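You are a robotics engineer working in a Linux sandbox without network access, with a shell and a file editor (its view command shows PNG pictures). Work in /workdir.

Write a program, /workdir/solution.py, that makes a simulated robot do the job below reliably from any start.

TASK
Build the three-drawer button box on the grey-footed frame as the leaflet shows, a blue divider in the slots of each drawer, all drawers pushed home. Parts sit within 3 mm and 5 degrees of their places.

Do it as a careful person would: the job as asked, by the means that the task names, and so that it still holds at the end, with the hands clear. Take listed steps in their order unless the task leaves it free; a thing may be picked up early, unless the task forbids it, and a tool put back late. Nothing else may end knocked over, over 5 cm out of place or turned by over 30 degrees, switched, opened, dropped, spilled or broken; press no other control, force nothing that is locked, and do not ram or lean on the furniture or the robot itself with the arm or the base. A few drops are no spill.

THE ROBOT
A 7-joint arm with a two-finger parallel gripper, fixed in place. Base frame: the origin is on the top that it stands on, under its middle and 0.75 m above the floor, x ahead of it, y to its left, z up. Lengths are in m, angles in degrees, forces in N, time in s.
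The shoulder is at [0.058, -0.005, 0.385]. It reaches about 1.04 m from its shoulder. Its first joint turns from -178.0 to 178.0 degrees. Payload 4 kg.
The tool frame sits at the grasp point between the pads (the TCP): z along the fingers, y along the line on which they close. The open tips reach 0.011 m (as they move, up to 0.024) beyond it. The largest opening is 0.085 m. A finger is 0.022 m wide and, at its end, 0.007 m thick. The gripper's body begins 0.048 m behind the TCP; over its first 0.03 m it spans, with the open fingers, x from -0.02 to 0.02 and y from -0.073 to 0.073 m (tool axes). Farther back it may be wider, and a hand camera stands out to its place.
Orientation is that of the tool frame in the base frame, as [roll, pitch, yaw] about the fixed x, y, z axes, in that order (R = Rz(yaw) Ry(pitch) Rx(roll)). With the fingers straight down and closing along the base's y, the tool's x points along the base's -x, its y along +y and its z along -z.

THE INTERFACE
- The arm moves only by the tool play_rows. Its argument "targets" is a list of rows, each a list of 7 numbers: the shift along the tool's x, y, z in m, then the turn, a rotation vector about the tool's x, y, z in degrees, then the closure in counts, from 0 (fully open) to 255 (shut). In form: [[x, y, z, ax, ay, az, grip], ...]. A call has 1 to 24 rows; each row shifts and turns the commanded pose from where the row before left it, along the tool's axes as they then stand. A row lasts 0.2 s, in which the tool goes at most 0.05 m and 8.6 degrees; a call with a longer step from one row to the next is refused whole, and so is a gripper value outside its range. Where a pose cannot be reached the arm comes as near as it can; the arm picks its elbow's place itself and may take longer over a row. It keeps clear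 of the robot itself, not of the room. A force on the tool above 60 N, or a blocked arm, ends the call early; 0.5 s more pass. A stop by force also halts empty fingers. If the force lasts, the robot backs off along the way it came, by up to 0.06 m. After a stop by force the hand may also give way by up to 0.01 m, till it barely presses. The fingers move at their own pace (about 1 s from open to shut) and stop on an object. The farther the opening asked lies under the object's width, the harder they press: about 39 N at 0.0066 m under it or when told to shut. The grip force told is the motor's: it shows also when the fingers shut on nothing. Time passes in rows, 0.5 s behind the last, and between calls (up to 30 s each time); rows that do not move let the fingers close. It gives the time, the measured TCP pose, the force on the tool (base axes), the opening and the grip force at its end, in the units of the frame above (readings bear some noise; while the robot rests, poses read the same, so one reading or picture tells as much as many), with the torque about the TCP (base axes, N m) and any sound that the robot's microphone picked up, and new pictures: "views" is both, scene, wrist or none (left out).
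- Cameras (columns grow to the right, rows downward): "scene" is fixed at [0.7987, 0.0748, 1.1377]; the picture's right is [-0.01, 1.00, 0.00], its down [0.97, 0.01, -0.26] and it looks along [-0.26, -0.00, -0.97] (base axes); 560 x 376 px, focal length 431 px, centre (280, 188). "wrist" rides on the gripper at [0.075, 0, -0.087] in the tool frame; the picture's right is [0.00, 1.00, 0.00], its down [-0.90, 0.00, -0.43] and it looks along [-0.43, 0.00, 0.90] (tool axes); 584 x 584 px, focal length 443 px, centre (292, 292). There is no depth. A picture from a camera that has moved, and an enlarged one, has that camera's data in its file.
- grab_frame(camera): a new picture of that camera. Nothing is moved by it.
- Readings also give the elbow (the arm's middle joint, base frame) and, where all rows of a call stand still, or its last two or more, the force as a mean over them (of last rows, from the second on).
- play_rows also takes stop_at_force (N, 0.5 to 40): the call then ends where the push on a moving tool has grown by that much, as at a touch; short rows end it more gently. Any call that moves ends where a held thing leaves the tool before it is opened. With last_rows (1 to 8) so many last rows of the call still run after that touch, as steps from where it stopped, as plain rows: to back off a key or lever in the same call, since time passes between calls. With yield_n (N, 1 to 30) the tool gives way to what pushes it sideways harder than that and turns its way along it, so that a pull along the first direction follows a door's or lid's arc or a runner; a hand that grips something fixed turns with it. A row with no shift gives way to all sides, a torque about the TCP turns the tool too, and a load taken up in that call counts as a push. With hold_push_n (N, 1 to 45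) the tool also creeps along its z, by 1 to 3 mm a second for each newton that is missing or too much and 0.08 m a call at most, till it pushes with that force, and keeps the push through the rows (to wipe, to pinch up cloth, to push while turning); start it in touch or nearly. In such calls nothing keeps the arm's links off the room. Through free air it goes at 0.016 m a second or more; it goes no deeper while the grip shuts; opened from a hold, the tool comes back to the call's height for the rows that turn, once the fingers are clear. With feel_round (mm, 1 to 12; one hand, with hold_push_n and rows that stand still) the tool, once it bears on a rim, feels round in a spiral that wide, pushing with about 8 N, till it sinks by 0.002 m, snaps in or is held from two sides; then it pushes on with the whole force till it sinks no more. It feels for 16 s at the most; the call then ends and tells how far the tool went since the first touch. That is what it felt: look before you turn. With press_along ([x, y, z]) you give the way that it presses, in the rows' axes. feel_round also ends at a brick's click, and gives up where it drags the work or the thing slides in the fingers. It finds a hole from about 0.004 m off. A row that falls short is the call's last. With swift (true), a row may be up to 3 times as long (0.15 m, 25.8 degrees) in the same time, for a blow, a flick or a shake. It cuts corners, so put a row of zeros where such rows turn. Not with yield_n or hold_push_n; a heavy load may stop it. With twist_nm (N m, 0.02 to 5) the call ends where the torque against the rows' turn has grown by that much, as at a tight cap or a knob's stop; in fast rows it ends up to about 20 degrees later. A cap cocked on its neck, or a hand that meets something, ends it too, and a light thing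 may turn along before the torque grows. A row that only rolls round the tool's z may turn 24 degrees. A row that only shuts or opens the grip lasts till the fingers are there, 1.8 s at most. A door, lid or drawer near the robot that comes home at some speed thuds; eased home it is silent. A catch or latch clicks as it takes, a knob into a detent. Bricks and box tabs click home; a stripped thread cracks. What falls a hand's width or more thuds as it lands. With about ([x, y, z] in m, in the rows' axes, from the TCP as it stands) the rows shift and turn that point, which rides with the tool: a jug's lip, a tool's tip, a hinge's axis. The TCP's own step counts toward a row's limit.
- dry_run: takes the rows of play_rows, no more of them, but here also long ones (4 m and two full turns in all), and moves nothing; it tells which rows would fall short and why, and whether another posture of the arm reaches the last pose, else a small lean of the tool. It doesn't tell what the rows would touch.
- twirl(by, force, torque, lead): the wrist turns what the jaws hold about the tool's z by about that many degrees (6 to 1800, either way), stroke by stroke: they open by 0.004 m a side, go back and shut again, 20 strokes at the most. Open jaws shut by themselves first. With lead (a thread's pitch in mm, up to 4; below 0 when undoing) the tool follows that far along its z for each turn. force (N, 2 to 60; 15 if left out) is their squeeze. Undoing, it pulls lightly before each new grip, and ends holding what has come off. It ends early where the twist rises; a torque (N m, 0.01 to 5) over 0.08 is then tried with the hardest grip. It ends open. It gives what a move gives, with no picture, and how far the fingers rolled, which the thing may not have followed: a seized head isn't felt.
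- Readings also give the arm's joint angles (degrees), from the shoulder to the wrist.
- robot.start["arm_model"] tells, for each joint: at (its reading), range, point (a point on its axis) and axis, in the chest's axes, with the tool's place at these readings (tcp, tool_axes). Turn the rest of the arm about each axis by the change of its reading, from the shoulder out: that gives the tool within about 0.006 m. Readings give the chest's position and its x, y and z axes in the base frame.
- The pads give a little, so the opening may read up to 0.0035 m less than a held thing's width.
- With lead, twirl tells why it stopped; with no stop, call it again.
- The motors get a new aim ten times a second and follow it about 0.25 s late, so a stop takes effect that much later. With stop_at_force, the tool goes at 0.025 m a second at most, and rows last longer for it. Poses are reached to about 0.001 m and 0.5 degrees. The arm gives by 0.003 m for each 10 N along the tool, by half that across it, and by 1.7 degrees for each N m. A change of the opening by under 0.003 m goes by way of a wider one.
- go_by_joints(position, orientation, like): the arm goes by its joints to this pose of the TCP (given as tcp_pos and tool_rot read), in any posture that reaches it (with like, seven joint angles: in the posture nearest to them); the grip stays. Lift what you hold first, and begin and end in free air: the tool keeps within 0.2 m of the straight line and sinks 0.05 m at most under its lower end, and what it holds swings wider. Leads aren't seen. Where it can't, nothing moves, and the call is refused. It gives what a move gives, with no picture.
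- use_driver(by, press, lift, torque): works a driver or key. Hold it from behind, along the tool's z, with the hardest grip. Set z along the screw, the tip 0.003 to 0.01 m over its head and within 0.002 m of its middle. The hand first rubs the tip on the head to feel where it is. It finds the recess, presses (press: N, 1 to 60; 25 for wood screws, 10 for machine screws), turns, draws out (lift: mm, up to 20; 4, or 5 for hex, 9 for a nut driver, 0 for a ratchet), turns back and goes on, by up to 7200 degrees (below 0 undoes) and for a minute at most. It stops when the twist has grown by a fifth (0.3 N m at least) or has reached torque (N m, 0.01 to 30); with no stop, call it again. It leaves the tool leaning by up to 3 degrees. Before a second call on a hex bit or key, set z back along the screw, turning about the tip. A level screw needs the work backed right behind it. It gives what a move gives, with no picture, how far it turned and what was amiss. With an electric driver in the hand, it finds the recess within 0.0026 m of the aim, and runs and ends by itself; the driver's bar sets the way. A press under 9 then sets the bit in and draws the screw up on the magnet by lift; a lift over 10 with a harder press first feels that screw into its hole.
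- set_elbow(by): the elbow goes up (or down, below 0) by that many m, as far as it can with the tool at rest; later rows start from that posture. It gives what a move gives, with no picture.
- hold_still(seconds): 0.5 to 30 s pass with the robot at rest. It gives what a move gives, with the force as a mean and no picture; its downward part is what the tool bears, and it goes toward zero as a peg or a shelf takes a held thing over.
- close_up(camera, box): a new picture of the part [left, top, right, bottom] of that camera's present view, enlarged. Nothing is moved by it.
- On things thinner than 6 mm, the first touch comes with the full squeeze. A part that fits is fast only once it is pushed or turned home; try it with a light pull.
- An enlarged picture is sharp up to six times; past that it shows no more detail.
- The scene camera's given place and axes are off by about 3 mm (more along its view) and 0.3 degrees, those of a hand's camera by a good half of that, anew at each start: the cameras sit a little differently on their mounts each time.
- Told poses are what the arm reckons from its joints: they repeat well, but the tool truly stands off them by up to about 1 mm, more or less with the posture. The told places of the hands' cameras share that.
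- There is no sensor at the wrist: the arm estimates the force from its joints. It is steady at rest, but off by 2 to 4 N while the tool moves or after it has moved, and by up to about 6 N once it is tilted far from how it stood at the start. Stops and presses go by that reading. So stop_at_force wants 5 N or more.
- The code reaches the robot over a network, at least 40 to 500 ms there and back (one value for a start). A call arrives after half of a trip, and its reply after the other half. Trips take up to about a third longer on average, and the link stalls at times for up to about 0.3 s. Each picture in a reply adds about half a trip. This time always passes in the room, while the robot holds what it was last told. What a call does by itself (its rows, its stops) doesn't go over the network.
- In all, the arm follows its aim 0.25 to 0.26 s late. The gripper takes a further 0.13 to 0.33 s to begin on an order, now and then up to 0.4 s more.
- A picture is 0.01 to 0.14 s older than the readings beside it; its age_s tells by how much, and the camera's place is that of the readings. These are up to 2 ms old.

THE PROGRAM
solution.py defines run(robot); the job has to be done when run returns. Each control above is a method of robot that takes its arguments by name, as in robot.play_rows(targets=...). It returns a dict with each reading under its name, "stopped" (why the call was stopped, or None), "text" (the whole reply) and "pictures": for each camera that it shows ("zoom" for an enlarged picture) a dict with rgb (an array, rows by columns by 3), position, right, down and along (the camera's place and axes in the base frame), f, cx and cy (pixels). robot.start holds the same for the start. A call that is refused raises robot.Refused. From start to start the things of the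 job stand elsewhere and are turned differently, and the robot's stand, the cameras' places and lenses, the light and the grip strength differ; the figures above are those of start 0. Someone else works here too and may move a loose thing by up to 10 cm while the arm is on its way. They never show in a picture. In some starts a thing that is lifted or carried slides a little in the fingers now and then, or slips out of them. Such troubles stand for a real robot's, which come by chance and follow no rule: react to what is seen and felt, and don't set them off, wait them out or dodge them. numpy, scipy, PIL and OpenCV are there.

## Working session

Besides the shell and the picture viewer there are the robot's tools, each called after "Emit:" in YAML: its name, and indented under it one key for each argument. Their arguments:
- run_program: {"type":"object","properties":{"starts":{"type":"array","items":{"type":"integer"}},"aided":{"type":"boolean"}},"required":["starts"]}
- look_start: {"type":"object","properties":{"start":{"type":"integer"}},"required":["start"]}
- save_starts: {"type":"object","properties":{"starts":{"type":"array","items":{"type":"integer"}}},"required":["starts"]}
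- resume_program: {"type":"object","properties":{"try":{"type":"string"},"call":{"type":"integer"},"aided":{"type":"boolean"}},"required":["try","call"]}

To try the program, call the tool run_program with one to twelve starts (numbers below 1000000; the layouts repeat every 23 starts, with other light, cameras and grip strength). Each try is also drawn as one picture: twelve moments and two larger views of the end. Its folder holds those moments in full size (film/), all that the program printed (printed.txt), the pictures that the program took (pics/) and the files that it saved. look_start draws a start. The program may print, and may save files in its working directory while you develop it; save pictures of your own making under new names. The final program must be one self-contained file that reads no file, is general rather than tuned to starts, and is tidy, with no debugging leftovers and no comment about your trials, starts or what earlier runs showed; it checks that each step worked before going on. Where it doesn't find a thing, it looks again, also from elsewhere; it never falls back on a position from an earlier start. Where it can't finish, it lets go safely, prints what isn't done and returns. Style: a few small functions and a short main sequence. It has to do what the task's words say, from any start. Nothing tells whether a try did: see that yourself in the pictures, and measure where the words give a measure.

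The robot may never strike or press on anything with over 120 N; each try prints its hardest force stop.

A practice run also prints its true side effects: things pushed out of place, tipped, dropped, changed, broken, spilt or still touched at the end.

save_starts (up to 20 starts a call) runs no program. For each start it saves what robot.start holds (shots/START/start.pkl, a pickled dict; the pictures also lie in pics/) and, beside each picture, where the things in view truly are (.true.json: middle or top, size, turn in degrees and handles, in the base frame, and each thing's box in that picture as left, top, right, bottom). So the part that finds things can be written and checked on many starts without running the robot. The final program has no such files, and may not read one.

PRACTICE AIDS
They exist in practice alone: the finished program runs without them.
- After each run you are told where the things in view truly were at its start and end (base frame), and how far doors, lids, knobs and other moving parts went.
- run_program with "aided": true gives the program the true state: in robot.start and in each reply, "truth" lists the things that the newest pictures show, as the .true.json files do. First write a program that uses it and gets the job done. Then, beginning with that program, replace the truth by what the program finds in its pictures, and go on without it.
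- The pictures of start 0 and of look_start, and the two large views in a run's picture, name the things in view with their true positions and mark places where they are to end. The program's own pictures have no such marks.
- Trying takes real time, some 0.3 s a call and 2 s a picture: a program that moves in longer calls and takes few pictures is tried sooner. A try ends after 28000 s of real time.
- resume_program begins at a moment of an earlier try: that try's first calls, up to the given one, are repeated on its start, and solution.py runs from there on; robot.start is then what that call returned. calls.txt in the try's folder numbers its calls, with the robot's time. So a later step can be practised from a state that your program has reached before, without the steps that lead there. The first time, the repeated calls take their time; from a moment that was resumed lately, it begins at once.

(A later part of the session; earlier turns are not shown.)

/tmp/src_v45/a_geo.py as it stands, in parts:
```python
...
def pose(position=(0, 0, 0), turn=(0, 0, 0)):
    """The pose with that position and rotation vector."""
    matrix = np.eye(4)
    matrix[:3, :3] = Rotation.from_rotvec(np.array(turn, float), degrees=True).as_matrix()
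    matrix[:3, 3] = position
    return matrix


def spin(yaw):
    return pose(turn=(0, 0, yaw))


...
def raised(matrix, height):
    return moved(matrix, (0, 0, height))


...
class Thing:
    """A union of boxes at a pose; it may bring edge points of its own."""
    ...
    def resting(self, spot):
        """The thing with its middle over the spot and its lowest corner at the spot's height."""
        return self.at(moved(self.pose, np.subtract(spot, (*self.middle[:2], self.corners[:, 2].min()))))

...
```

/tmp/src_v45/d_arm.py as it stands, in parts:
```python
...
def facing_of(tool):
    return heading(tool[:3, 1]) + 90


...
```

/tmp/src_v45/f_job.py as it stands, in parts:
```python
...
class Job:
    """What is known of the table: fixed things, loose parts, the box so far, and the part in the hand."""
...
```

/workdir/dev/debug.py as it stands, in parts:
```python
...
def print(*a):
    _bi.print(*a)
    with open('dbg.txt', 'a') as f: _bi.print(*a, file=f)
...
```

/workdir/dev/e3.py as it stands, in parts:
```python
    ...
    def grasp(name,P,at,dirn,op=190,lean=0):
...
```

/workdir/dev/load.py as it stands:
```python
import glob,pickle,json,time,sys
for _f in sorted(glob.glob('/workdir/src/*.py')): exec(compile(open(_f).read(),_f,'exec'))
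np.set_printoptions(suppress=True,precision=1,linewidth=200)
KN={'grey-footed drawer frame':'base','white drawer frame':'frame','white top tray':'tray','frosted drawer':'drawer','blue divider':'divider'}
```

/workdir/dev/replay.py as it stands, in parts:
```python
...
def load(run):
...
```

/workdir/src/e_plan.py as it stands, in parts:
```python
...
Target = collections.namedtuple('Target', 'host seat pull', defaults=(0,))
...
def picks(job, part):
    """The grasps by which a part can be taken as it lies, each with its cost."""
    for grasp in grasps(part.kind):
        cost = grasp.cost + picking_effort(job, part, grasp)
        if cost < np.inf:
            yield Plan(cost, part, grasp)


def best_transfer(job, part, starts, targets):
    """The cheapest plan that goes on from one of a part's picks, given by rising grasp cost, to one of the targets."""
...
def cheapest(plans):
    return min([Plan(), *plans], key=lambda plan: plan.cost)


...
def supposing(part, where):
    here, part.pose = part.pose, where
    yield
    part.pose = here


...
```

View /tmp/m143.png

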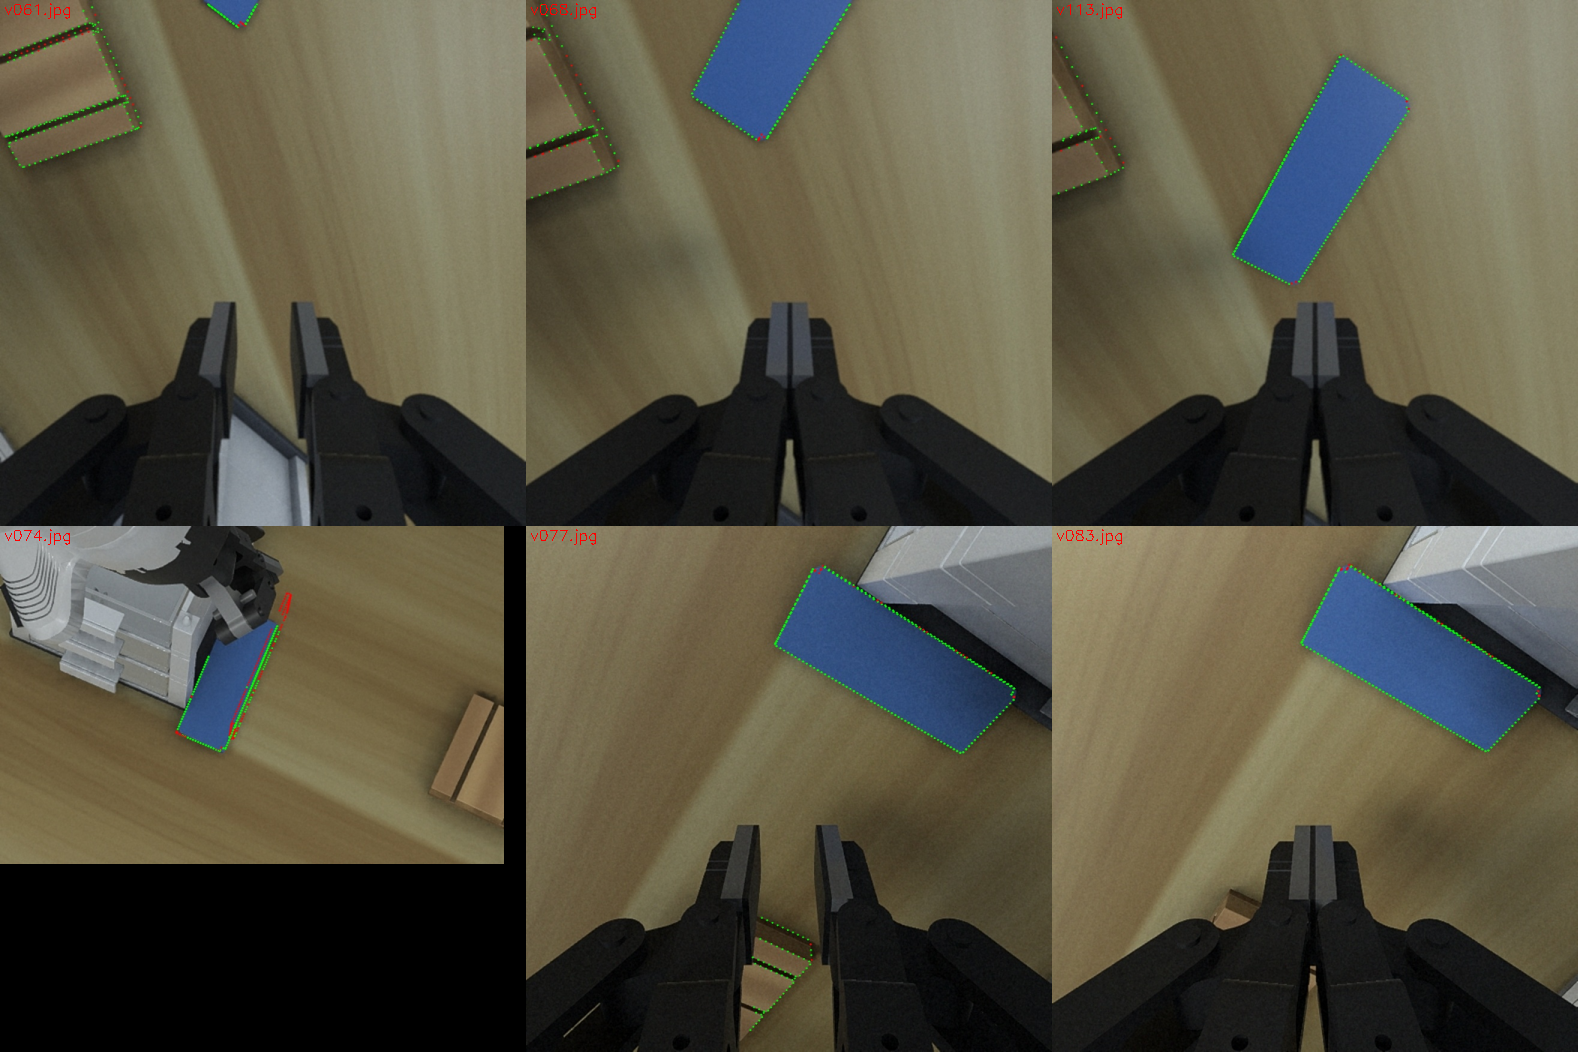

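```bash
cd /workdir; cat > /tmp/t4.py <<'E'
exec(open('/workdir/dev/load.py').read())
def show(run, calls):
    start, log = pickle.load(open(f'/workdir/runs/{run}/log.pkl','rb'))
    for c in calls:
        for n in (c-1, c, c+1):
            name, kw, r = log[n-1]
            T = Rotation.from_euler('xyz', r['tool_rot'], degrees=True).as_matrix()
            print(run, n, name, len(kw.get('targets', [])), 1000*np.array(r['tcp_pos']), 'z', np.round(T[:,2],2).tolist(), 'y', np.round(T[:,1],2).tolist(), r['force'], r['joint angles'], (r['stopped'] or '')[:40])
        print()
show('047_start95', [255, 267, 281, 292, 304, 316])
show('047_start109', [318, 335])
E
python3 /tmp/t4.py; cat dev/tf4.py; cat dev/drag.py
```

```text
047_start95 254 play_rows 1 [822.6 394.3  48. ] z [0.45, 0.45, -0.77] y [0.71, -0.71, 0.0] [-0.9, -0.1, 1.4] [19.3, 79.6, -8.6, 45.3, -23.8, 20.6, 46.5] 
047_start95 255 play_rows 9 [823.5 395.3  28.9] z [0.46, 0.46, -0.76] y [0.7, -0.71, 0.0] [1.2, -0.1, 3.3] [18.7, 81.9, -10.5, 44.4, -23.7, 18.7, 48.1] stopped in row 7: the force on the tool 
047_start95 256 play_rows 15 [650.1 294.   26.9] z [0.46, 0.46, -0.76] y [0.71, -0.71, 0.0] [-0.3, -0.6, 2.0] [-2.0, 71.6, -32.7, 97.1, -12.9, -17.8, 58.0] 

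047_start95 266 set_elbow 0 [837.7 379.   48.5] z [0.45, 0.46, -0.77] y [0.71, -0.71, -0.0] [-0.1, -1.6, 1.3] [15.7, 81.6, -15.5, 41.5, -11.8, 22.6, 41.4] 
047_start95 267 play_rows 10 [837.3 378.5  28.8] z [0.45, 0.45, -0.77] y [0.71, -0.71, -0.0] [0.9, -0.3, 4.4] [15.6, 83.7, -16.2, 40.4, -11.6, 21.6, 42.2] stopped in row 6: the force on the tool 
047_start95 268 play_rows 15 [664.4 278.8  25.8] z [0.45, 0.46, -0.77] y [0.71, -0.71, -0.0] [-0.9, -0.5, 3.1] [-2.1, 70.9, -29.8, 95.0, -4.8, -14.4, 49.4] 

047_start95 280 play_rows 9 [785.3 369.9  49.6] z [0.45, 0.45, -0.77] y [0.71, -0.71, 0.0] [0.9, -0.3, 2.8] [23.1, 73.2, 4.0, 60.9, 113.1, -19.1, -98.5] 
047_start95 281 play_rows 9 [785.5 371.1  28.6] z [0.46, 0.46, -0.76] y [0.71, -0.71, 0.0] [0.8, -0.8, 2.6] [22.1, 75.6, 1.6, 60.0, 110.9, -17.1, -94.4] stopped in row 7: the force on the tool 
047_start95 282 play_rows 10 [671.5 306.4  26.8] z [0.45, 0.45, -0.77] y [0.71, -0.71, 0.0] [0.8, -0.4, 0.8] [-8.7, 80.1, -49.4, 91.4, 132.9, 22.9, -76.1] 

047_start95 291 play_rows 9 [761.4 352.9  49.9] z [0.46, 0.45, -0.76] y [0.71, -0.71, 0.0] [-0.9, -1.5, 3.1] [16.9, 70.7, -7.8, 69.4, 109.9, -10.7, -85.6] 
047_start95 292 play_rows 10 [762.3 354.   28.4] z [0.46, 0.46, -0.76] y [0.71, -0.71, 0.0] [0.6, -3.0, 2.6] [15.7, 73.5, -10.4, 67.9, 108.0, -9.1, -81.6] stopped in row 8: the force on the tool 
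047_start95 293 play_rows 10 [649.1 288.4  25.7] z [0.46, 0.46, -0.76] y [0.71, -0.71, -0.0] [0.9, -1.2, 3.2] [-12.8, 81.5, -52.4, 97.1, 137.8, 27.2, -77.7] 

047_start95 303 set_elbow 0 [724.5 333.4  57.5] z [0.3, 0.02, -0.95] y [0.06, -1.0, 0.0] [-0.4, 2.0, 0.3] [53.4, 88.3, 81.6, 54.6, 94.9, -66.6, -175.5] 
047_start95 304 play_rows 11 [723.8 334.2  53.5] z [0.3, 0.02, -0.95] y [0.06, -1.0, 0.0] [-0.8, -0.1, 1.6] [53.6, 88.6, 81.4, 54.7, 94.8, -66.3, -175.6] 
047_start95 305 play_rows 7 [655.1 293.4  49.9] z [0.31, 0.02, -0.95] y [0.06, -1.0, -0.0] [-1.1, 0.3, 1.1] [62.6, 86.3, 79.0, 78.7, 89.5, -63.2, -159.3] 

047_start95 315 set_elbow 0 [724.3 333.5  58.6] z [0.3, 0.02, -0.95] y [0.07, -1.0, 0.0] [0.4, -1.5, 1.4] [53.0, 87.0, 78.8, 54.3, 97.7, -65.5, -175.1] 
047_start95 316 play_rows 11 [725.  332.7  52.4] z [0.3, 0.02, -0.95] y [0.06, -1.0, 0.0] [2.1, -0.6, 0.1] [53.6, 89.6, 83.6, 54.8, 92.6, -67.3, -175.3] 
047_start95 317 play_rows 7 [655.4 293.3  49.2] z [0.3, 0.02, -0.95] y [0.06, -1.0, -0.0] [-0.8, -0.2, 1.7] [62.8, 87.7, 81.1, 78.5, 87.9, -65.0, -159.4] 

047_start109 317 play_rows 24 [421.6 259.6  75.5] z [0.64, -0.0, -0.76] y [0.0, 1.0, -0.0] [0.8, 1.0, 3.8] [78.3, 58.6, 27.4, 132.6, -28.8, -28.4, 140.9] 
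047_start109 318 play_rows 14 [421.5 259.9  32.5] z [0.64, 0.0, -0.76] y [-0.01, 1.0, -0.0] [-2.3, 2.0, 2.2] [76.2, 65.7, 23.6, 130.4, -28.8, -33.5, 138.1] stopped in row 11: the force on the tool
047_start109 319 play_rows 7 [352.6 299.4  28.9] z [0.64, 0.0, -0.76] y [-0.01, 1.0, -0.0] [0.1, 0.4, 1.6] [92.1, 66.6, 25.2, 129.0, -42.2, -25.3, 137.9] 

047_start109 334 play_rows 24 [422.4 261.2  75.2] z [0.65, 0.0, -0.76] y [0.0, -1.0, -0.0] [-0.2, 1.1, 3.1] [61.4, 55.4, 4.8, 131.9, -48.9, -41.3, -12.6] 
047_start109 335 play_rows 14 [421.8 260.8  32.4] z [0.64, 0.0, -0.76] y [0.0, -1.0, -0.0] [0.3, 0.6, 2.9] [60.3, 63.0, 3.1, 129.7, -45.8, -45.7, -17.3] stopped in row 11: the force on the tool
047_start109 336 play_rows 7 [352.5 301.3  29.2] z [0.65, 0.0, -0.76] y [0.0, -1.0, -0.0] [0.7, 0.7, 1.5] [72.9, 63.3, 0.4, 128.0, -61.0, -44.3, -15.7] 

"""Offline: can a flat divider be laid on the rack and scooped, per layout?"""
exec(open("/workdir/dev/tf3.py").read().rsplit("if __name__",1)[0])
if __name__=='__main__':
  for s in map(int,sys.argv[1:]):
    job,d=endstate(s); rack=job.fixed['rack']; t0=time.time()
    spot=free_spots(job,d)[0]; out=[]
    for yaw in (0,90):
        d.pose=d.at(spin(yaw)@pose(turn=(0,90,0))).resting(spot).pose
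        p=overhang_plan(job,'divider')
        if p.part is None: out.append('NONE'); continue
        with supposing(d,raised(p.target.seat,-4.5)):
            q=cheapest(x for x in picks(job,d) if x.grasp.dip)
            out.append(f'{p.cost:.1f} scoop y {q.grasp.closed[1,3]:.0f} lean {lean(q.grasp.closed) or round(np.degrees(np.arcsin(q.grasp.closed[1,2])))} {q.cost:.1f}')
    print(s,f'r {norm((rack.middle-SHOULDER)[:2]):.0f}',out,f'{time.time()-t0:.1f}s',flush=True)

# practice harness: draws the drawer out by its divider before letting go
_ins1 = insert
def insert(job, target):
    _ins1(job, target)
    if job.held.kind == 'divider':
        d = -target.host.pose[:3, 1] * {1: 3.2, 4: 4.2, 7: 2.8}[job.done]
        job.arm.ease(moved(job.arm.tool, d)); job.held.pose = moved(job.held.pose, d * 0.3)
        _p('LET GO dragged', d)
```

```bash
cd /workdir; awk '/attempt 7/{f=1} f' runs/047_start118/dbg.txt | grep -v "identify\|free \| in_hand" | cut -c1-260 | head -90; grep -h "drag \[" -A3 runs/04[0-6]*/dbg.txt runs/03[4-9]*/dbg.txt | grep -c drag; ls dev
```

```text
[ 525.0 c228] attempt 7 divider
[ 525.0 c228] fetch divider [701.5 497.2   6. ] yaw -134.65 tilt 0.00,0.00 at [ 0.  0. 48.] down [ 0.2  0.2 -0.9] roll 20 w 3 dip 0 cost 21.0 joints [ 23.2  32.3 -17.5 102.2  13.1  47.3 110.2] DETOUR to [540.  92.   0.] yaw 180.00 tilt 0.00,0.00
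[ 544.4 c234]    elbow [46.4, 51.7, 24.0, 67.8, -31.5, 46.6, -60.6]
[ 547.5 c236]    v54 sight divider share 0.97 n 175 d [ 2.1  7.1 -1.2] [-0.14, 0.14, -0.13] [705.1 490.7   4.8] yaw -134.78 tilt -0.14,-0.14
[ 547.5 c236]    fetch error divider 7.7 [ 2.1  7.1 -1.2] [-0.1  0.1 -0.1]
[ 553.0 c238]    ease 29 left [-0.6  0.5 -0.3] [-0.1  0.2  0.2] F [-0.2, 2.1, 0.0]
[ 556.4 c240] set_down w 3.6
[ 560.6 c241]    STOP stopped in row 16: the held thing left the tool; the command [-0.6, -3.1, -1.2] [0.5675, 0.1534, 0.1582] [36.7, 46.3, 33.3, 93.8, -34.5, 45.7, -71.6]
[ 560.6 c241]    TEXT ['heard: thud']
Step 8: stopped in row 16: the held thing left the tool; the commanded pose is now the measured one
[ 560.6 c241] recover put_back False w 0.0
[ 563.6 c243] attempt 7 divider
[ 563.6 c243] survey {'divider': 1}
[ 568.0 c245]    elbow [26.4, 32.0, 15.3, 84.2, -10.2, 60.5, -91.5]
[ 570.6 c248]    v56 fallen divider share 0.90 surplus 88 blue 0.87 mid [606.3 305.5   1.6] low -0.0 up [-1.0, -0.0, -0.0]
[ 570.6 c248] fetch divider [624.7 310.1   1.6] yaw 63.25 tilt -57.30,-0.07 at [-22.6  -7.   19. ] down [ 0.1 -0.5 -0.9] roll 0 w 38 dip 0 cost 19.5 joints [ 26.4  32.1  15.3  84.  -10.3  60.5 -91.4] DETOUR to [715.4 479.5  23.2] yaw 138.91 tilt -57.30,-0.01
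[ 582.2 c251]    v57 sight divider share 0.95 n 178 d [-0.9 -0.2 -0.2] [0.15, 0.02, 0.08] [624.9 310.4   2.5] yaw 9.59 tilt -57.30,0.01
[ 582.2 c251]    v57 fallen divider share 0.94 surplus 88 blue 0.86 mid [606.4 305.8   2.7] low 1.2 up [-1.0, 0.0, -0.0]
[ 582.2 c251]    fetch error divider 1.3 [-1.1 -0.3 -0.2] [ 0.1 -0.   0.1]
[ 589.6 c254]    ease 35 left [-0.5 -0.9 -1.6] [-0.1 -0.1 -0.1] F [0.2, -0.2, 4.0]
[ 594.4 c257] set_down w 37.9
[ 606.2 c263]    STOP stopped in row 4: the held thing left the tool; the commande [0.3, 0.1, -0.5] [0.7228, 0.4603, 0.0891] [21.7, 73.3, -30.2, 52.7, 38.6, 31.8, -8.3]
Step 8: stopped in row 4: the held thing left the tool; the commanded pose is now the measured one
[ 606.2 c263] recover put_back False w 0.0
[ 609.1 c265] attempt 7 divider
[ 609.1 c265] survey {'divider': 1}
[ 613.3 c267]    elbow [25.5, 60.6, -20.2, 49.8, 16.9, 42.8, 3.6]
[ 616.0 c270]    v59 fallen divider share 0.84 surplus 65 blue 0.74 mid [750.1 439.8  -1.4] low -3.0 up [-1.0, -0.0, 0.0]
No divider can be taken as things lie
[ 626.8 c273]    v60 sight divider share 0.00 n 0 d [ 8.  -1.3 -4.9] [4.42, 0.0, -0.0] [742.4 462.5  -9.4] yaw -145.77 tilt -57.30,-0.04
[ 626.8 c273]    v60 fallen divider share 0.56 surplus 7 blue 0.98 mid [747.7 443.4   1.4] low -0.1 up [-1.0, -0.0, -0.0]
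Step 8: the divider is not where it was
[ 626.8 c273] recover put_back False w 18.1
[ 628.5 c274] attempt 7 divider
[ 628.5 c274] survey {'divider': 1}
[ 633.6 c278]    v62 fallen divider share 0.97 surplus 50 blue 0.98 mid [752.7 441.   20.7] low 19.1 up [-1.0, -0.0, -0.0]
[ 633.6 c278] fetch divider [748.2 459.5  20.7] yaw 130.47 tilt -57.30,-0.05 at [-0.  -7.  55.3] down [ 0.3  0.7 -0.6] roll 0 w 3 dip 16 cost 13.1 joints [ 26.5  69.4 -13.9  23.5  13.   87.6   0.6] DETOUR to [540.  92.   0.] yaw -45.00 tilt 0.00,0.00
[ 644.2 c280]    elbow [14.6, 60.4, -9.9, 77.8, -83.1, 27.6, 57.1]
[ 647.1 c282]    v63 sight divider share 0.49 n 181 d [-1.8 -5.8  2.7] [2.32, 0.14, -0.01] [743.2 455.5  22.5] yaw 116.96 tilt -57.30,-0.06
[ 647.1 c282]    v63 fallen divider share 0.91 surplus 99 blue 0.97 mid [751.8 442.9  11.5] low -0.7 up [-0.95, -0.1, -0.3]
[ 647.1 c282]    fetch error divider 20.2 [ 3.5 -0.1 -1.2] [ 0.3 17.2 -5.5]
Step 8: the divider lies otherwise than it seemed
[ 647.1 c282] recover put_back False w 18.1
[ 649.3 c283] attempt 7 divider
[ 649.3 c283] fetch divider [747.8 460.6  17.2] yaw 121.17 tilt -54.44,-5.46 at [-22.6  -7.   19. ] down [ 0.3  0.4 -0.9] roll 0 w 38 dip 0 cost 18.5 joints [ 13.7  64.5 -11.5  77.3 -88.9  26.5  64.8] DETOUR to [715.5 480.   23. ] yaw 128.83 tilt -57.30,0.01
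[ 655.2 c285]    elbow [43.5, 60.8, 22.0, 59.0, -40.3, 37.8, -1.2]
[ 658.1 c287]    v64 sight divider share 0.64 n 200 d [-1.8 -0.4  0.3] [-0.77, -0.34, -0.48] [747.8 459.7  18.8] yaw 122.98 tilt -54.50,-5.69
[ 658.1 c287]    v64 fallen divider share 0.86 surplus 83 blue 0.96 mid [752.  442.4  12.4] low 0.6 up [-0.97, -0.12, -0.21]
[ 658.1 c287]    fetch error divider 4.2 [ 0.7 -0.1  0.4] [-0.4 -5.2 -1.4]
[ 665.9 c290]    STOP stopped in row 9: the force on the tool changed by as much a [-0.9, 0.7, 0.6] [0.749, 0.4374, 0.0344] [37.7, 78.8, 22.1, 42.5, -37.8, 38.3, -1.3]
[ 665.9 c290]    ease 34 left [ 0.1 -0.7 -3.3] [0.1 0.3 0.1] F [-0.9, 0.7, 0.6]
[ 671.3 c293] set_down w 37.9
[ 677.5 c295]    ease 46 left [-0.2  0.3 -0.4] [ 0.  -0.2  0.4] F [-0.5, 0.1, 1.4]
[ 677.5 c295] let_go [715.5 480.   23. ] yaw 128.83 tilt -57.30,0.01 joints [ 35.5  74.2   8.7  52.4 -30.6  26.9  34.3] ideal [32.6 74.8  0.  50.6  0.  25.3 12.7]
[ 679.2 c296] attempt 7 divider
[ 679.2 c296] fetch divider [715.5 480.   23. ] yaw 128.83 tilt -57.30,0.01 at [-0.  -9.9 53.7] down [ 0.1  0.9 -0.5] roll 0 w 3 dip 16 cost 16.4 joints [ 35.5  74.1   8.7  52.4 -30.6  26.9  34.2] DETOUR to [540.  92.   0.] yaw -45.00 tilt 0.00,0.00
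[ 686.4 c299]    v65 sight divider share 0.94 n 199 d [3.4 0.1 1. ] [-1.1, -0.18, -0.01] [716.2 479.3  19.5] yaw -27.95 tilt -57.30,0.01
[ 686.4 c299]    v65 fallen divider share 0.93 surplus 96 blue 0.96 mid [729.9 466.1  19.6] low 18.0 up [-1.0, -0.0, 0.0]
[ 686.4 c299]    fetch error divider 4.0 [3.4 0.1 1. ] [-1.1 -0.2 -0. ]
[ 694.9 c302]    ease 19 left [-0.2 -0.6  0.3] [ 0.1  0.1 -0.2] F [-0.2, 0.9, 1.1]
[ 698.6 c304] set_down w 3.2
[ 707.8 c306]    elbow [-17.8, 54.8, -7.3, 128.6, 51.7, -41.9, 9.1]
[ 711.4 c307]    STOP stopped in row 13: the force on the tool changed by as much  [-0.8, 0.7, 1.7] [0.5341, 0.0856, 0.057] [-17.0, 61.8, -5.8, 126.5, 49.0, -45.8, 13.7]
[ 711.4 c307]    ease 45 left [-0.7 -0.2 -4.6] [ 0.2 -0.3  0.1] F [-0.8, 0.7, 1.7]
[ 711.4 c307] let_go [540.  92.   0.] yaw -45.00 tilt 0.00,0.00 joints [-17.   61.8  -5.8 126.5  49.  -45.8  13.7] ideal [-11.3  61.4   0.  126.5   0.  -37.3  56.2]
[ 713.0 c308] attempt 7 divider
[ 713.0 c308] fetch divider [540.  92.   0.] yaw -45.00 tilt 0.00,0.00 at [ 0.  0. 41.] down [ 0. -0. -1.] roll 0 w 3 dip 0 cost 1.2 joints [-17.   61.8  -5.8 126.5  49.  -45.8  13.8]
[ 719.2 c310]    elbow [14.9, 44.2, 23.0, 80.5, 161.5, -59.0, -123.2]
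[ 722.2 c312]    v66 sight divider share 0.93 n 218 d [0.3 1.6 0.1] [-0.06, 0.25, 0.19] [541.3  92.9   0.1] yaw -44.81 tilt -0.25,-0.06
[ 722.2 c312]    fetch error divider 1.8 [0.3 1.6 0.1] [-0.1  0.2  0.2]
[ 726.5 c314]    elbow [23.7, 50.9, 20.3, 98.0, 152.9, -36.2, -123.0]
[ 729.7 c315]    ease 42 left [0.5 0.3 0.3] [-0.3 -0.1 -0.1] F [-0.6, 1.3, 1.0]
[ 733.2 c317] insert divider pull 0 misses 0 w 2.8 joints [  21.9   53.3   18.1   97.9  152.3  -33.5 -122.1]
Step 8: the divider has moved in the fingers
[ 740.1 c320] recover put_back True w 2.8
[ 741.7 c321] set_down w 2.8
[ 747.2 c323]    elbow [40.9, 24.7, 19.3, 101.8, 170.3, -51.3, -175.2]
[ 751.2 c325]    elbow [64.9, 61.5, 96.5, 97.4, 118.9, -90.4, -175.4]
[ 752.3 c326]    STOP stopped in row 1: the held thing left the tool; the commande [-0.5, 0.6, 0.4] [0.4978, 0.1507, 0.2766] [64.9, 61.5, 96.5, 97.4, 118.9, -90.4, -175.4]
Step 8: stopped in row 1: the held thing left the tool; the commanded pose is now the measured one
[ 752.3 c326] recover put_back False w 0.0
[ 755.2 c328] attempt 7 divider
[ 755.2 c328] survey {'divider': 1}
[ 758.8 c330]    elbow [61.2, 60.9, 114.4, 83.3, 118.8, -112.8, -175.4]
[ 761.4 c333]    v69 fallen divider share 0.97 surplus 85 blue 0.98 mid [613.3  99.6   2.5] low 1.0 up [-1.0, -0.0, -0.0]
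[ 761.4 c333] fetch divider [626.2 113.6   2.5] yaw 90.98 tilt -57.30,-0.02 at [-22.6   8.   19. ] down [ 0.4 -0.3 -0.9] roll 0 w 38 dip 0 cost 20.2 joints [  61.1   60.9  114.3   83.1  118.7 -112.8 -175.5] DETOUR to [715.4 479.5  23. ] yaw 108.41 tilt -57.30,
[ 761.4 c333] park (0, 0)
[ 790.9 c339]    v70 sight divider share 0.96 n 220 d [-0.2  0.7  0.2] [-0.05, -0.08, -0.03] [626.6 113.    2.7] yaw -179.83 tilt -57.30,-0.06
[ 790.9 c339]    v70 fallen divider share 0.96 surplus 112 blue 0.95 mid [613.7  99.    2.6] low 1.1 up [-1.0, -0.0, 0.0]
[ 790.9 c339]    fetch error divider 0.8 [-0.1  0.7  0.2] [-0.1 -0.1  0. ]
1
a.png
b.png
base.py
build.sh
c.png
col.py
debug.py
drag.py
e1.py
e2.py
e3.py
ends.py
fit_d0.png
fit_d1.png
fit_d2.png
fit_d3.png
fit_d4.png
fit_d5.png
fit_d6.png
fit_d6_0.png
fit_d6_1.png
fit_d7.png
fit_d7_0.png
fit_d7_1.png
fit_d8.png
fit_d8_0.png
fit_d8_1.png
fit_d9.png
fit_d9_0.png
fit_d9_1.png
fit_g0.png
fit_g1.png
fit_g2.png
fit_g3.png
fit_g4.png
fit_g5.png
fit_g6.png
fit_g6_0.png
fit_g6_1.png
fit_t0.png
fit_t1.png
fit_t2.png
fit_t3.png
fit_t4.png
fit_v1.png
fit_v2.png
fit_v3.png
fit_v4.png
fit_w1.png
fit_w2.png
fit_w3.png
fit_w4.png
geo.py
geo_out.pkl
load.py
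mont.py
ov0.png
ov1.png
ov2.png
ov3.png
overview.py
replay.py
resume.json
rih.py
sab.json
sab.py
sab2.json
sab2.py
stand.py
stand2.py
sub.py
sum.sh
sv0.png
sv1.png
sv10.png
sv11.png
sv12.png
sv13.png
sv14.png
sv15.png
sv16.png
sv17.png
sv18.png
sv19.png
sv2.png
sv20.png
sv21.png
sv22.png
sv23.png
sv24.png
sv25.png
sv26.png
sv27.png
sv28.png
sv29.png
sv3.png
sv30.png
sv31.png
sv32.png
sv33.png
sv34.png
sv35.png
sv36.png
sv37.png
sv38.png
sv39.png
sv4.png
sv5.png
sv6.png
sv7.png
sv8.png
sv9.png
tf1.py
tf2.py
tf3.py
tf4.py
tih.py
tih2.py
tp1.py
tr1.py
tr2.py
tv1.py
tv2.py
tv3.py
tv4.py
tv5.py
tw1.py
tw2.py
x1.py
x2.py
xr.pygrep: runs/03[4-9]*/dbg.txt: No such file or directory
```

```bash
cd /workdir; cat dev/tf3.py | head -40; cat > /tmp/ls.py <<'E'
exec(open('/workdir/dev/load.py').read())
class Rb: pass
def load_state(f):
    st, mount, closure, lens, scene = pickle.load(open(f,'rb'))
    job = Job.__new__(Job); vars(job).update(st)
    job.loose=[Thing(*t) for t in st['loose']]; job.stack=[Thing(*t) for t in st['stack']]; job.fixed={k:Thing(*t) for k,t in st['fixed'].items()}
    job.arm=Rb(); job.arm.lens=lens; job.arm.width=18; job.rests=[]; job.plan=None
    return job
def flat(job, mid, along):
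    d = Thing('divider', spin(along-90)@pose(turn=(0,90,0))).resting((*mid,0)); job.loose.append(d); return d
E
cat > /tmp/t5.py <<'E'
exec(open('/tmp/ls.py').read())
job = load_state('/workdir/runs/047_start95/state317.pkl'); print([(t.kind, t.middle) for t in job.loose], job.failed.__len__())
d = flat(job, (726,334), 177)
for m in (85,20):
    job.elbow_margin=m
    P=list(picks(job,d)); print(m, len(P), [(round(p.cost,1), p.grasp.width, np.round((d.pose@p.grasp.closed)[:3,2],1).tolist(), round(facing_of(d.pose@p.grasp.closed))) for p in P][:12])
    seats = [job.fixed['rack'].pose @ spin(yaw) @ pose((side - 25, 0, 24), (0, 90, 0)) @ spin(turn) for yaw, side in zip((0, 90, 180, 270), (58, 40, 58, 40)) for turn in (0, 180)]
    for seat in seats:
        plan = best_transfer(job, d, P, [Target(None, seat)])
        with supposing(d, raised(seat, -4.5)):
            print('  ', seat[:3,3], round(plan.cost,1), round(cheapest(p for p in picks(job, d) if p.grasp.dip).cost,1))
E
python3 /tmp/t5.py
cat > /tmp/t6.py <<'E'
import pickle, glob, numpy as np
for d in sorted(glob.glob('/workdir/runs/04[5-7]_*')):
    start, log = pickle.load(open(d+'/log.pkl','rb'))
    J = np.array([r['joint angles'] for _,_,r in log if isinstance(r, dict) and 'joint angles' in r])[8:]
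    print(d.split('/')[-1], 'j3', abs(J[:,2]).max(), (abs(J[:,2])>50).sum(), 'j5', abs(J[:,4]).max(), (abs(J[:,4])>90).sum(), 'j6', J[:,5].min(), 'j7', abs(J[:,6]).max())
E
python3 /tmp/t6.py
```

```text
"""Offline: plan chains (with drags) from saved states or for random flat dividers."""
exec(open("/workdir/dev/tf2.py").read().rsplit("if __name__",1)[0])
def fromstate(run,n):
    start,_=pickle.load(open(f'/workdir/runs/{run}/log.pkl','rb')); rb=Rb(); rb.start=start; job=Job(rb)
    st=pickle.load(open(f'/workdir/runs/{run}/state{n}.pkl','rb'))[0]
    st.update(loose=[Thing(*t) for t in st['loose']], stack=[Thing(*t) for t in st['stack']], fixed={k: Thing(*t) for k, t in st['fixed'].items()}, dropped=st['dropped'] and Thing(*st['dropped']))
    vars(job).update(st); return job
def chain2(job,d):
    out=[]
    for _ in range(6):
        p=choose_plan(job,'divider')
        if p.part is None:
            try: press,shift=drag_for(job,d)
            except Trouble: return out+['NONE']
            out.append(f'drag {shift[:2]} lean {np.degrees(np.arccos(-press[2,2])):.0f}'); d.pose=d.resting((d.middle+shift)*(1,1,0)).pose; continue
        out.append(('S' if p.grasp.dip else 'W' if p.grasp.width>3 else p.part.kind)+' '+desc(p))
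        if p.target.host is not None: return out
        p.part.pose=raised(p.target.seat,-4.5*(p.grasp.width>3))
    return out+['LOOP']
if __name__=='__main__':
  if '_' in sys.argv[1]:
    job=fromstate(sys.argv[1],sys.argv[2]); d=[t for t in job.loose if t.kind=='divider'][0]; t0=time.time(); print(d.middle, chain2(job,d),time.time()-t0)
  else:
   for s in map(int,sys.argv[1:]):
    job,d=endstate(s); rack=job.fixed['rack']; rng=np.random.default_rng(s); t0=time.time()
    for k in range(4):
        while True:
            if k<1: xy=rng.uniform(-1,1,2)*(55,35)
            elif k<2: xy=rng.uniform(-1,1,2)*(130,110)
            else: xy=apply(inv(rack.pose),rack.middle+rng.uniform(.1,1)*(job.stack[0].middle-rack.middle)+rng.normal(0,50,3))[:2]
            yaw=rng.normal(0,25+40*(k>1))+180*rng.integers(2)
            d.pose=rack.pose@d.at(spin(yaw)@pose(turn=(0,rng.choice([90,-90]),0))).resting((*xy,18*(k<1))).pose
            if k<1 or d.gap(job.things(d))>1: break
        print(s,f'r {norm((d.middle-SHOULDER)[:2]):.0f} z {d.middle[2]:.0f}',' | '.join(chain2(job,d)),f'{time.time()-t0:.1f}s',flush=True); t0=time.time()
[('tray', array([ 291.2, -167.5,   12.6]))] 0
85 14 [(np.float64(5.1), 38, [0.3, -0.0, -1.0], 177), (np.float64(2.0), 38, [0.3, -0.0, -1.0], -3), (np.float64(6.5), 38, [0.3, -0.0, -1.0], 177), (np.float64(3.2), 38, [0.3, -0.0, -1.0], -3), (np.float64(5.7), 38, [0.3, -0.0, -1.0], 177), (np.float64(2.7), 38, [0.3, -0.0, -1.0], -3), (np.float64(6.9), 38, [0.5, -0.0, -0.9], 177), (np.float64(3.0), 38, [0.5, -0.0, -0.9], -3), (np.float64(3.8), 38, [0.5, -0.0, -0.9], -3), (np.float64(7.5), 38, [0.5, -0.0, -0.9], 177), (np.float64(3.8), 38, [0.5, -0.0, -0.9], -3), (np.float64(4.1), 38, [0.7, -0.0, -0.7], -3)]
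   [727.7 513.7  23.6] inf inf
   [727.7 513.7  23.6] inf inf
   [693.8 501.   23.5] 5.1 inf
   [693.8 501.   23.5] inf inf
   [681.  467.1  23.1] inf 8.6
   [681.  467.1  23.1] inf 8.6
   [714.9 479.8  23.2] inf 13.3
   [714.9 479.8  23.2] inf 13.3
20 14 [(np.float64(5.1), 38, [0.3, -0.0, -1.0], 177), (np.float64(2.0), 38, [0.3, -0.0, -1.0], -3), (np.float64(6.5), 38, [0.3, -0.0, -1.0], 177), (np.float64(3.2), 38, [0.3, -0.0, -1.0], -3), (np.float64(5.7), 38, [0.3, -0.0, -1.0], 177), (np.float64(2.7), 38, [0.3, -0.0, -1.0], -3), (np.float64(6.9), 38, [0.5, -0.0, -0.9], 177), (np.float64(3.0), 38, [0.5, -0.0, -0.9], -3), (np.float64(3.8), 38, [0.5, -0.0, -0.9], -3), (np.float64(7.5), 38, [0.5, -0.0, -0.9], 177), (np.float64(3.8), 38, [0.5, -0.0, -0.9], -3), (np.float64(4.1), 38, [0.7, -0.0, -0.7], -3)]
   [727.7 513.7  23.6] inf inf
   [727.7 513.7  23.6] inf inf
   [693.8 501.   23.5] 5.1 inf
   [693.8 501.   23.5] inf inf
   [681.  467.1  23.1] inf 8.6
   [681.  467.1  23.1] inf 8.6
   [714.9 479.8  23.2] inf 13.3
   [714.9 479.8  23.2] inf 13.3
045_start60 j3 34.4 0 j5 59.9 0 j6 -1.1 j7 104.2
045_start61 j3 48.9 0 j5 54.6 0 j6 -30.0 j7 133.6
045_start62 j3 51.8 1 j5 73.2 0 j6 -46.2 j7 128.0
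045_start63 j3 49.9 0 j5 77.1 0 j6 -14.1 j7 144.4
045_start64 j3 39.3 0 j5 76.4 0 j6 1.4 j7 111.3
045_start65 j3 66.8 8 j5 72.8 0 j6 -11.8 j7 167.0
045_start66 j3 45.8 0 j5 53.9 0 j6 -0.2 j7 156.0
045_start67 j3 40.7 0 j5 103.4 1 j6 -48.2 j7 95.4
045_start68 j3 35.7 0 j5 69.2 0 j6 3.9 j7 122.3
045_start69 j3 48.2 0 j5 52.8 0 j6 4.0 j7 139.0
045_start70 j3 43.8 0 j5 38.2 0 j6 8.1 j7 117.0
045_start71 j3 36.8 0 j5 152.7 8 j6 -5.6 j7 122.0
046_start72 j3 39.0 0 j5 51.5 0 j6 -2.2 j7 124.9
046_start73 j3 51.7 1 j5 169.8 21 j6 -106.2 j7 162.4
046_start74 j3 48.0 0 j5 57.9 0 j6 -17.3 j7 123.1
046_start75 j3 43.7 0 j5 44.0 0 j6 2.1 j7 125.6
046_start76 j3 41.9 0 j5 53.3 0 j6 0.5 j7 127.9
046_start77 j3 40.5 0 j5 38.3 0 j6 1.2 j7 109.2
046_start78 j3 60.8 3 j5 48.0 0 j6 -29.7 j7 137.2
046_start79 j3 72.3 2 j5 69.1 0 j6 -108.0 j7 126.4
046_start80 j3 38.4 0 j5 38.9 0 j6 6.2 j7 130.0
046_start81 j3 45.2 0 j5 47.0 0 j6 3.3 j7 120.2
046_start82 j3 47.6 0 j5 69.5 0 j6 -1.6 j7 141.2
046_start83 j3 33.2 0 j5 59.8 0 j6 -0.5 j7 102.2
047_start102 j3 31.4 0 j5 51.5 0 j6 0.1 j7 102.0
047_start105 j3 36.1 0 j5 39.5 0 j6 -2.7 j7 112.9
047_start108 j3 36.7 0 j5 42.5 0 j6 -2.1 j7 125.1
047_start109 j3 101.1 37 j5 170.5 39 j6 -118.1 j7 175.6
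047_start113 j3 31.9 0 j5 106.9 2 j6 -43.7 j7 127.6
047_start118 j3 114.4 14 j5 170.3 28 j6 -112.8 j7 175.5
047_start119 j3 50.8 1 j5 57.5 0 j6 -10.4 j7 113.5
047_start92 j3 57.7 1 j5 53.9 0 j6 4.0 j7 140.7
047_start95 j3 92.0 121 j5 155.0 157 j6 -92.0 j7 175.9
047_start96 j3 35.5 0 j5 49.8 0 j6 -8.3 j7 115.8
047_start97 j3 33.3 0 j5 42.2 0 j6 0.6 j7 111.9
047_start98 j3 39.8 0 j5 38.0 0 j6 2.4 j7 120.7
```

```bash
cd /workdir; for f in dev/replay.py dev/resume.json dev/sab.py dev/sab.json dev/sab2.py dev/sab2.json; do echo "#### $f"; cat $f; echo; done; grep -n "" runs/047_start109/calls.txt | sed -n '290,296p;306,312p'
```

```text
#### dev/replay.py
"""Replays the survey offline on the pictures of an earlier run."""
import pickle, sys
exec(open('/workdir/dev/load.py').read())
def load(run):
    start, log = pickle.load(open(f'/workdir/runs/{run}/log.pkl','rb'))
    views=[]; arm=None
    class R: pass
    last=start; rb=R(); rb.start=start; arm=Arm(rb); mount=arm.mount
    for name,kw,r in log:
        if isinstance(r,dict) and 'tcp_pos' in r: last=r
        if isinstance(r,dict) and r.get('pictures'):
            for k,p in r['pictures'].items():
                r=last
                cam = kw.get('camera',k)
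                tool = pose(1000*np.array(r['tcp_pos'])); tool[:3,:3]=Rotation.from_euler('xyz',r['tool_rot'],degrees=True).as_matrix()
                where = tool@mount
                if cam=='scene':
                    where = pose(1000*np.asarray(p['position'])); where[:3,:3]=Rotation.from_matrix(np.array([p['right'],p['down'],p['along']]).T).as_matrix()
                views.append((p,where,tool,1000*r['gripper_width'],cam,arm.levels[cam]))
    return start, log, views
def getview(views,n):
    p,where,tool,w,cam,lv=views[n-1]; v=View(p,where,[hand(tool,w)],lv); v.rgb=p['rgb']; v.tool=tool; v.width=w; return v
def draw(v,things,name,others=()):
    c=cv2.resize(v.rgb[...,::-1],None,fx=1.5,fy=1.5,interpolation=cv2.INTER_CUBIC)
    for t in things:
        px,nm,_=v.sight(t,pose(),others)
        if len(px)==0: continue
        miss,ct=v.nearest_edges(px,nm,2)
        for p,ok in zip(px,(abs(miss)<1)&(ct>0.015)):
            cv2.circle(c,tuple(np.round((p*1.5+.25)*4).astype(int)),4,(0,255,0) if ok else (0,0,255),-1,cv2.LINE_AA,2)
    cv2.imwrite(name,c)
def ps(T): return f"{T[:3,3]} yaw {heading(T[:3,0]):.2f} tilt {np.degrees(T[2,0]):.2f},{np.degrees(T[2,1]):.2f}"
np.set_printoptions(suppress=True, precision=1, linewidth=200)
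def fileview(path):
    j=json.load(open(path+'.json')); rgb=cv2.imread(path+'.png')[...,::-1].copy(); j['rgb']=rgb
    where = pose(1000*np.asarray(j['position'])); where[:3,:3]=Rotation.from_matrix(np.array([j['right'],j['down'],j['along']]).T).as_matrix()
    tool=where@inv(MOUNT); v=View(j,where,[hand(tool,3)]); v.rgb=rgb; v.tool=tool; return v
def plot(series,lo,hi,h=200,sx=2):
    c=np.full((h,len(series[0])*sx,3),255,np.uint8)
    for y in np.arange(np.ceil(lo*5)/5,hi,0.2): cv2.line(c,(0,int((hi-y)/(hi-lo)*h)),(c.shape[1],int((hi-y)/(hi-lo)*h)),(0,0,0) if abs(y)<1e-6 else (225,225,225))
    for x in range(0,len(series[0]),50): cv2.line(c,(x*sx,0),(x*sx,h),(225,225,225))
    for s,col in zip(series,[(255,0,0),(0,0,255),(0,160,0),(0,140,255)]):
        cv2.polylines(c,[np.c_[np.arange(len(s))*sx,(hi-np.array(s))/(hi-lo)*h].astype(np.int32)],False,col)
    return c

#### dev/resume.json
{"run":"036_start3","state":109}

#### dev/sab.py

# ---- practice only: lets go of chosen parts on the way, to exercise the search and the pick-up of fallen parts
import json as _js
_glide0 = Arm.glide
def _glide(self, path):
    job = _S['job']
    if 'drops' not in _S:
        spec = _js.load(open('/workdir/dev/sab.json'))
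        rng = np.random.default_rng(int(self.robot.start['pictures']['scene']['rgb'].sum()) + spec.get('seed', 0))
        _S['drops'] = {int(s): [int(rng.integers(*spec['rows'][STEPS[s] != 'divider'])) for _ in range(spec.get('repeat', 1))] for group, n in spec['groups'] for s in rng.choice(group, n, replace=False)}
        _p('LET-GO PLAN', _S['drops'])
    if job and job.held is not None and job.plan.target.host in job.stack and _S['drops'].get(job.done):
        n = _S['drops'][job.done].pop(); rows = self.rows([path[0], *path], 45); rows = rows[:min(n, len(rows) - 3)]
        t = [[*map(float, r / [1000, 1000, 1000, 1, 1, 1]), 255 if k < len(rows) - 3 else 225] for k, r in enumerate(rows)]
        self.note(self.robot.play_rows(targets=t)); self.play([STILL])
        _p('LET GO ON PURPOSE', job.held.kind, self.tool[:3, 3]); raise Trouble('let go on purpose')
    _glide0(self, path)
Arm.glide = _glide

#### dev/sab.json
{"groups":[[[0,2,3,5,6,8],2],[[1,4,7],1]],"rows":[[7,15],[7,20]],"repeat":1}

#### dev/sab2.py

# ---- practice only: lets go of chosen parts above the box, to exercise the search and the pick-up there
import json as _js
def _maybe(job, where):
    arm = job.arm
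    if 'drops' not in _S:
        spec = _S['spec'] = _js.load(open('/workdir/dev/sab2.json'))
        rng = _S['rng'] = np.random.default_rng(int(arm.robot.start['pictures']['scene']['rgb'].sum()) + spec.get('seed', 0))
        _S['drops'] = {int(s): [str(rng.choice(spec['where'])) for _ in range(spec.get('repeat', 1))] for group, n in spec['groups'] for s in rng.choice(group, n, replace=False)}
        _p('LET-GO PLAN', _S['drops'])
    todo = _S['drops'].get(job.done)
    if job.held is not None and job.plan.target.host in job.stack and todo and todo[-1] == where:
        todo.pop(); rng = _S['rng']
        turn = [0, 0, 0, *rng.normal(0, 2, 2), rng.normal(0, 3)]; shift = [*rng.normal(0, .004, 2), 0, 0, 0, 0]
        arm.note(arm.robot.play_rows(targets=[[*map(float, np.clip(turn, -4.5, 4.5)), 255]] * 2 + [[*map(float, shift), 255]] + [[*map(float, shift), 225]] * 3)); arm.play([STILL])
        _p('LET GO ON PURPOSE', where, job.held.kind, arm.tool[:3, 3]); raise Trouble('let go on purpose')
_look0 = look
def look(job):
    if _sy._getframe(1).f_code.co_name == 'sight': _maybe(job, 'view')
    if _sy._getframe(1).f_code.co_name == 'insert': _maybe(job, 'pre')
    return _look0(job)
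_attempt1 = attempt
def attempt(job, kind):
    if job.done >= _S.get('spec', {}).get('until', 9): return None
    return _attempt1(job, kind)

#### dev/sab2.json
{"groups":[[[1],1]],"where":["view","pre"],"repeat":3,"until":2}

290:290 523.8 s set_elbow
291:291 524.5 s play_rows
292:292 525.9 s play_rows
293:293 526.9 s play_rows
294:294 528.8 s play_rows
295:295 530.0 s play_rows
296:296 530.8 s play_rows
306:306 561.1 s play_rows
307:307 562.7 s play_rows
308:308 563.5 s play_rows
309:309 569.6 s play_rows
310:310 571.2 s play_rows
311:311 571.9 s play_rows
312:312 576.3 s play_rows
```

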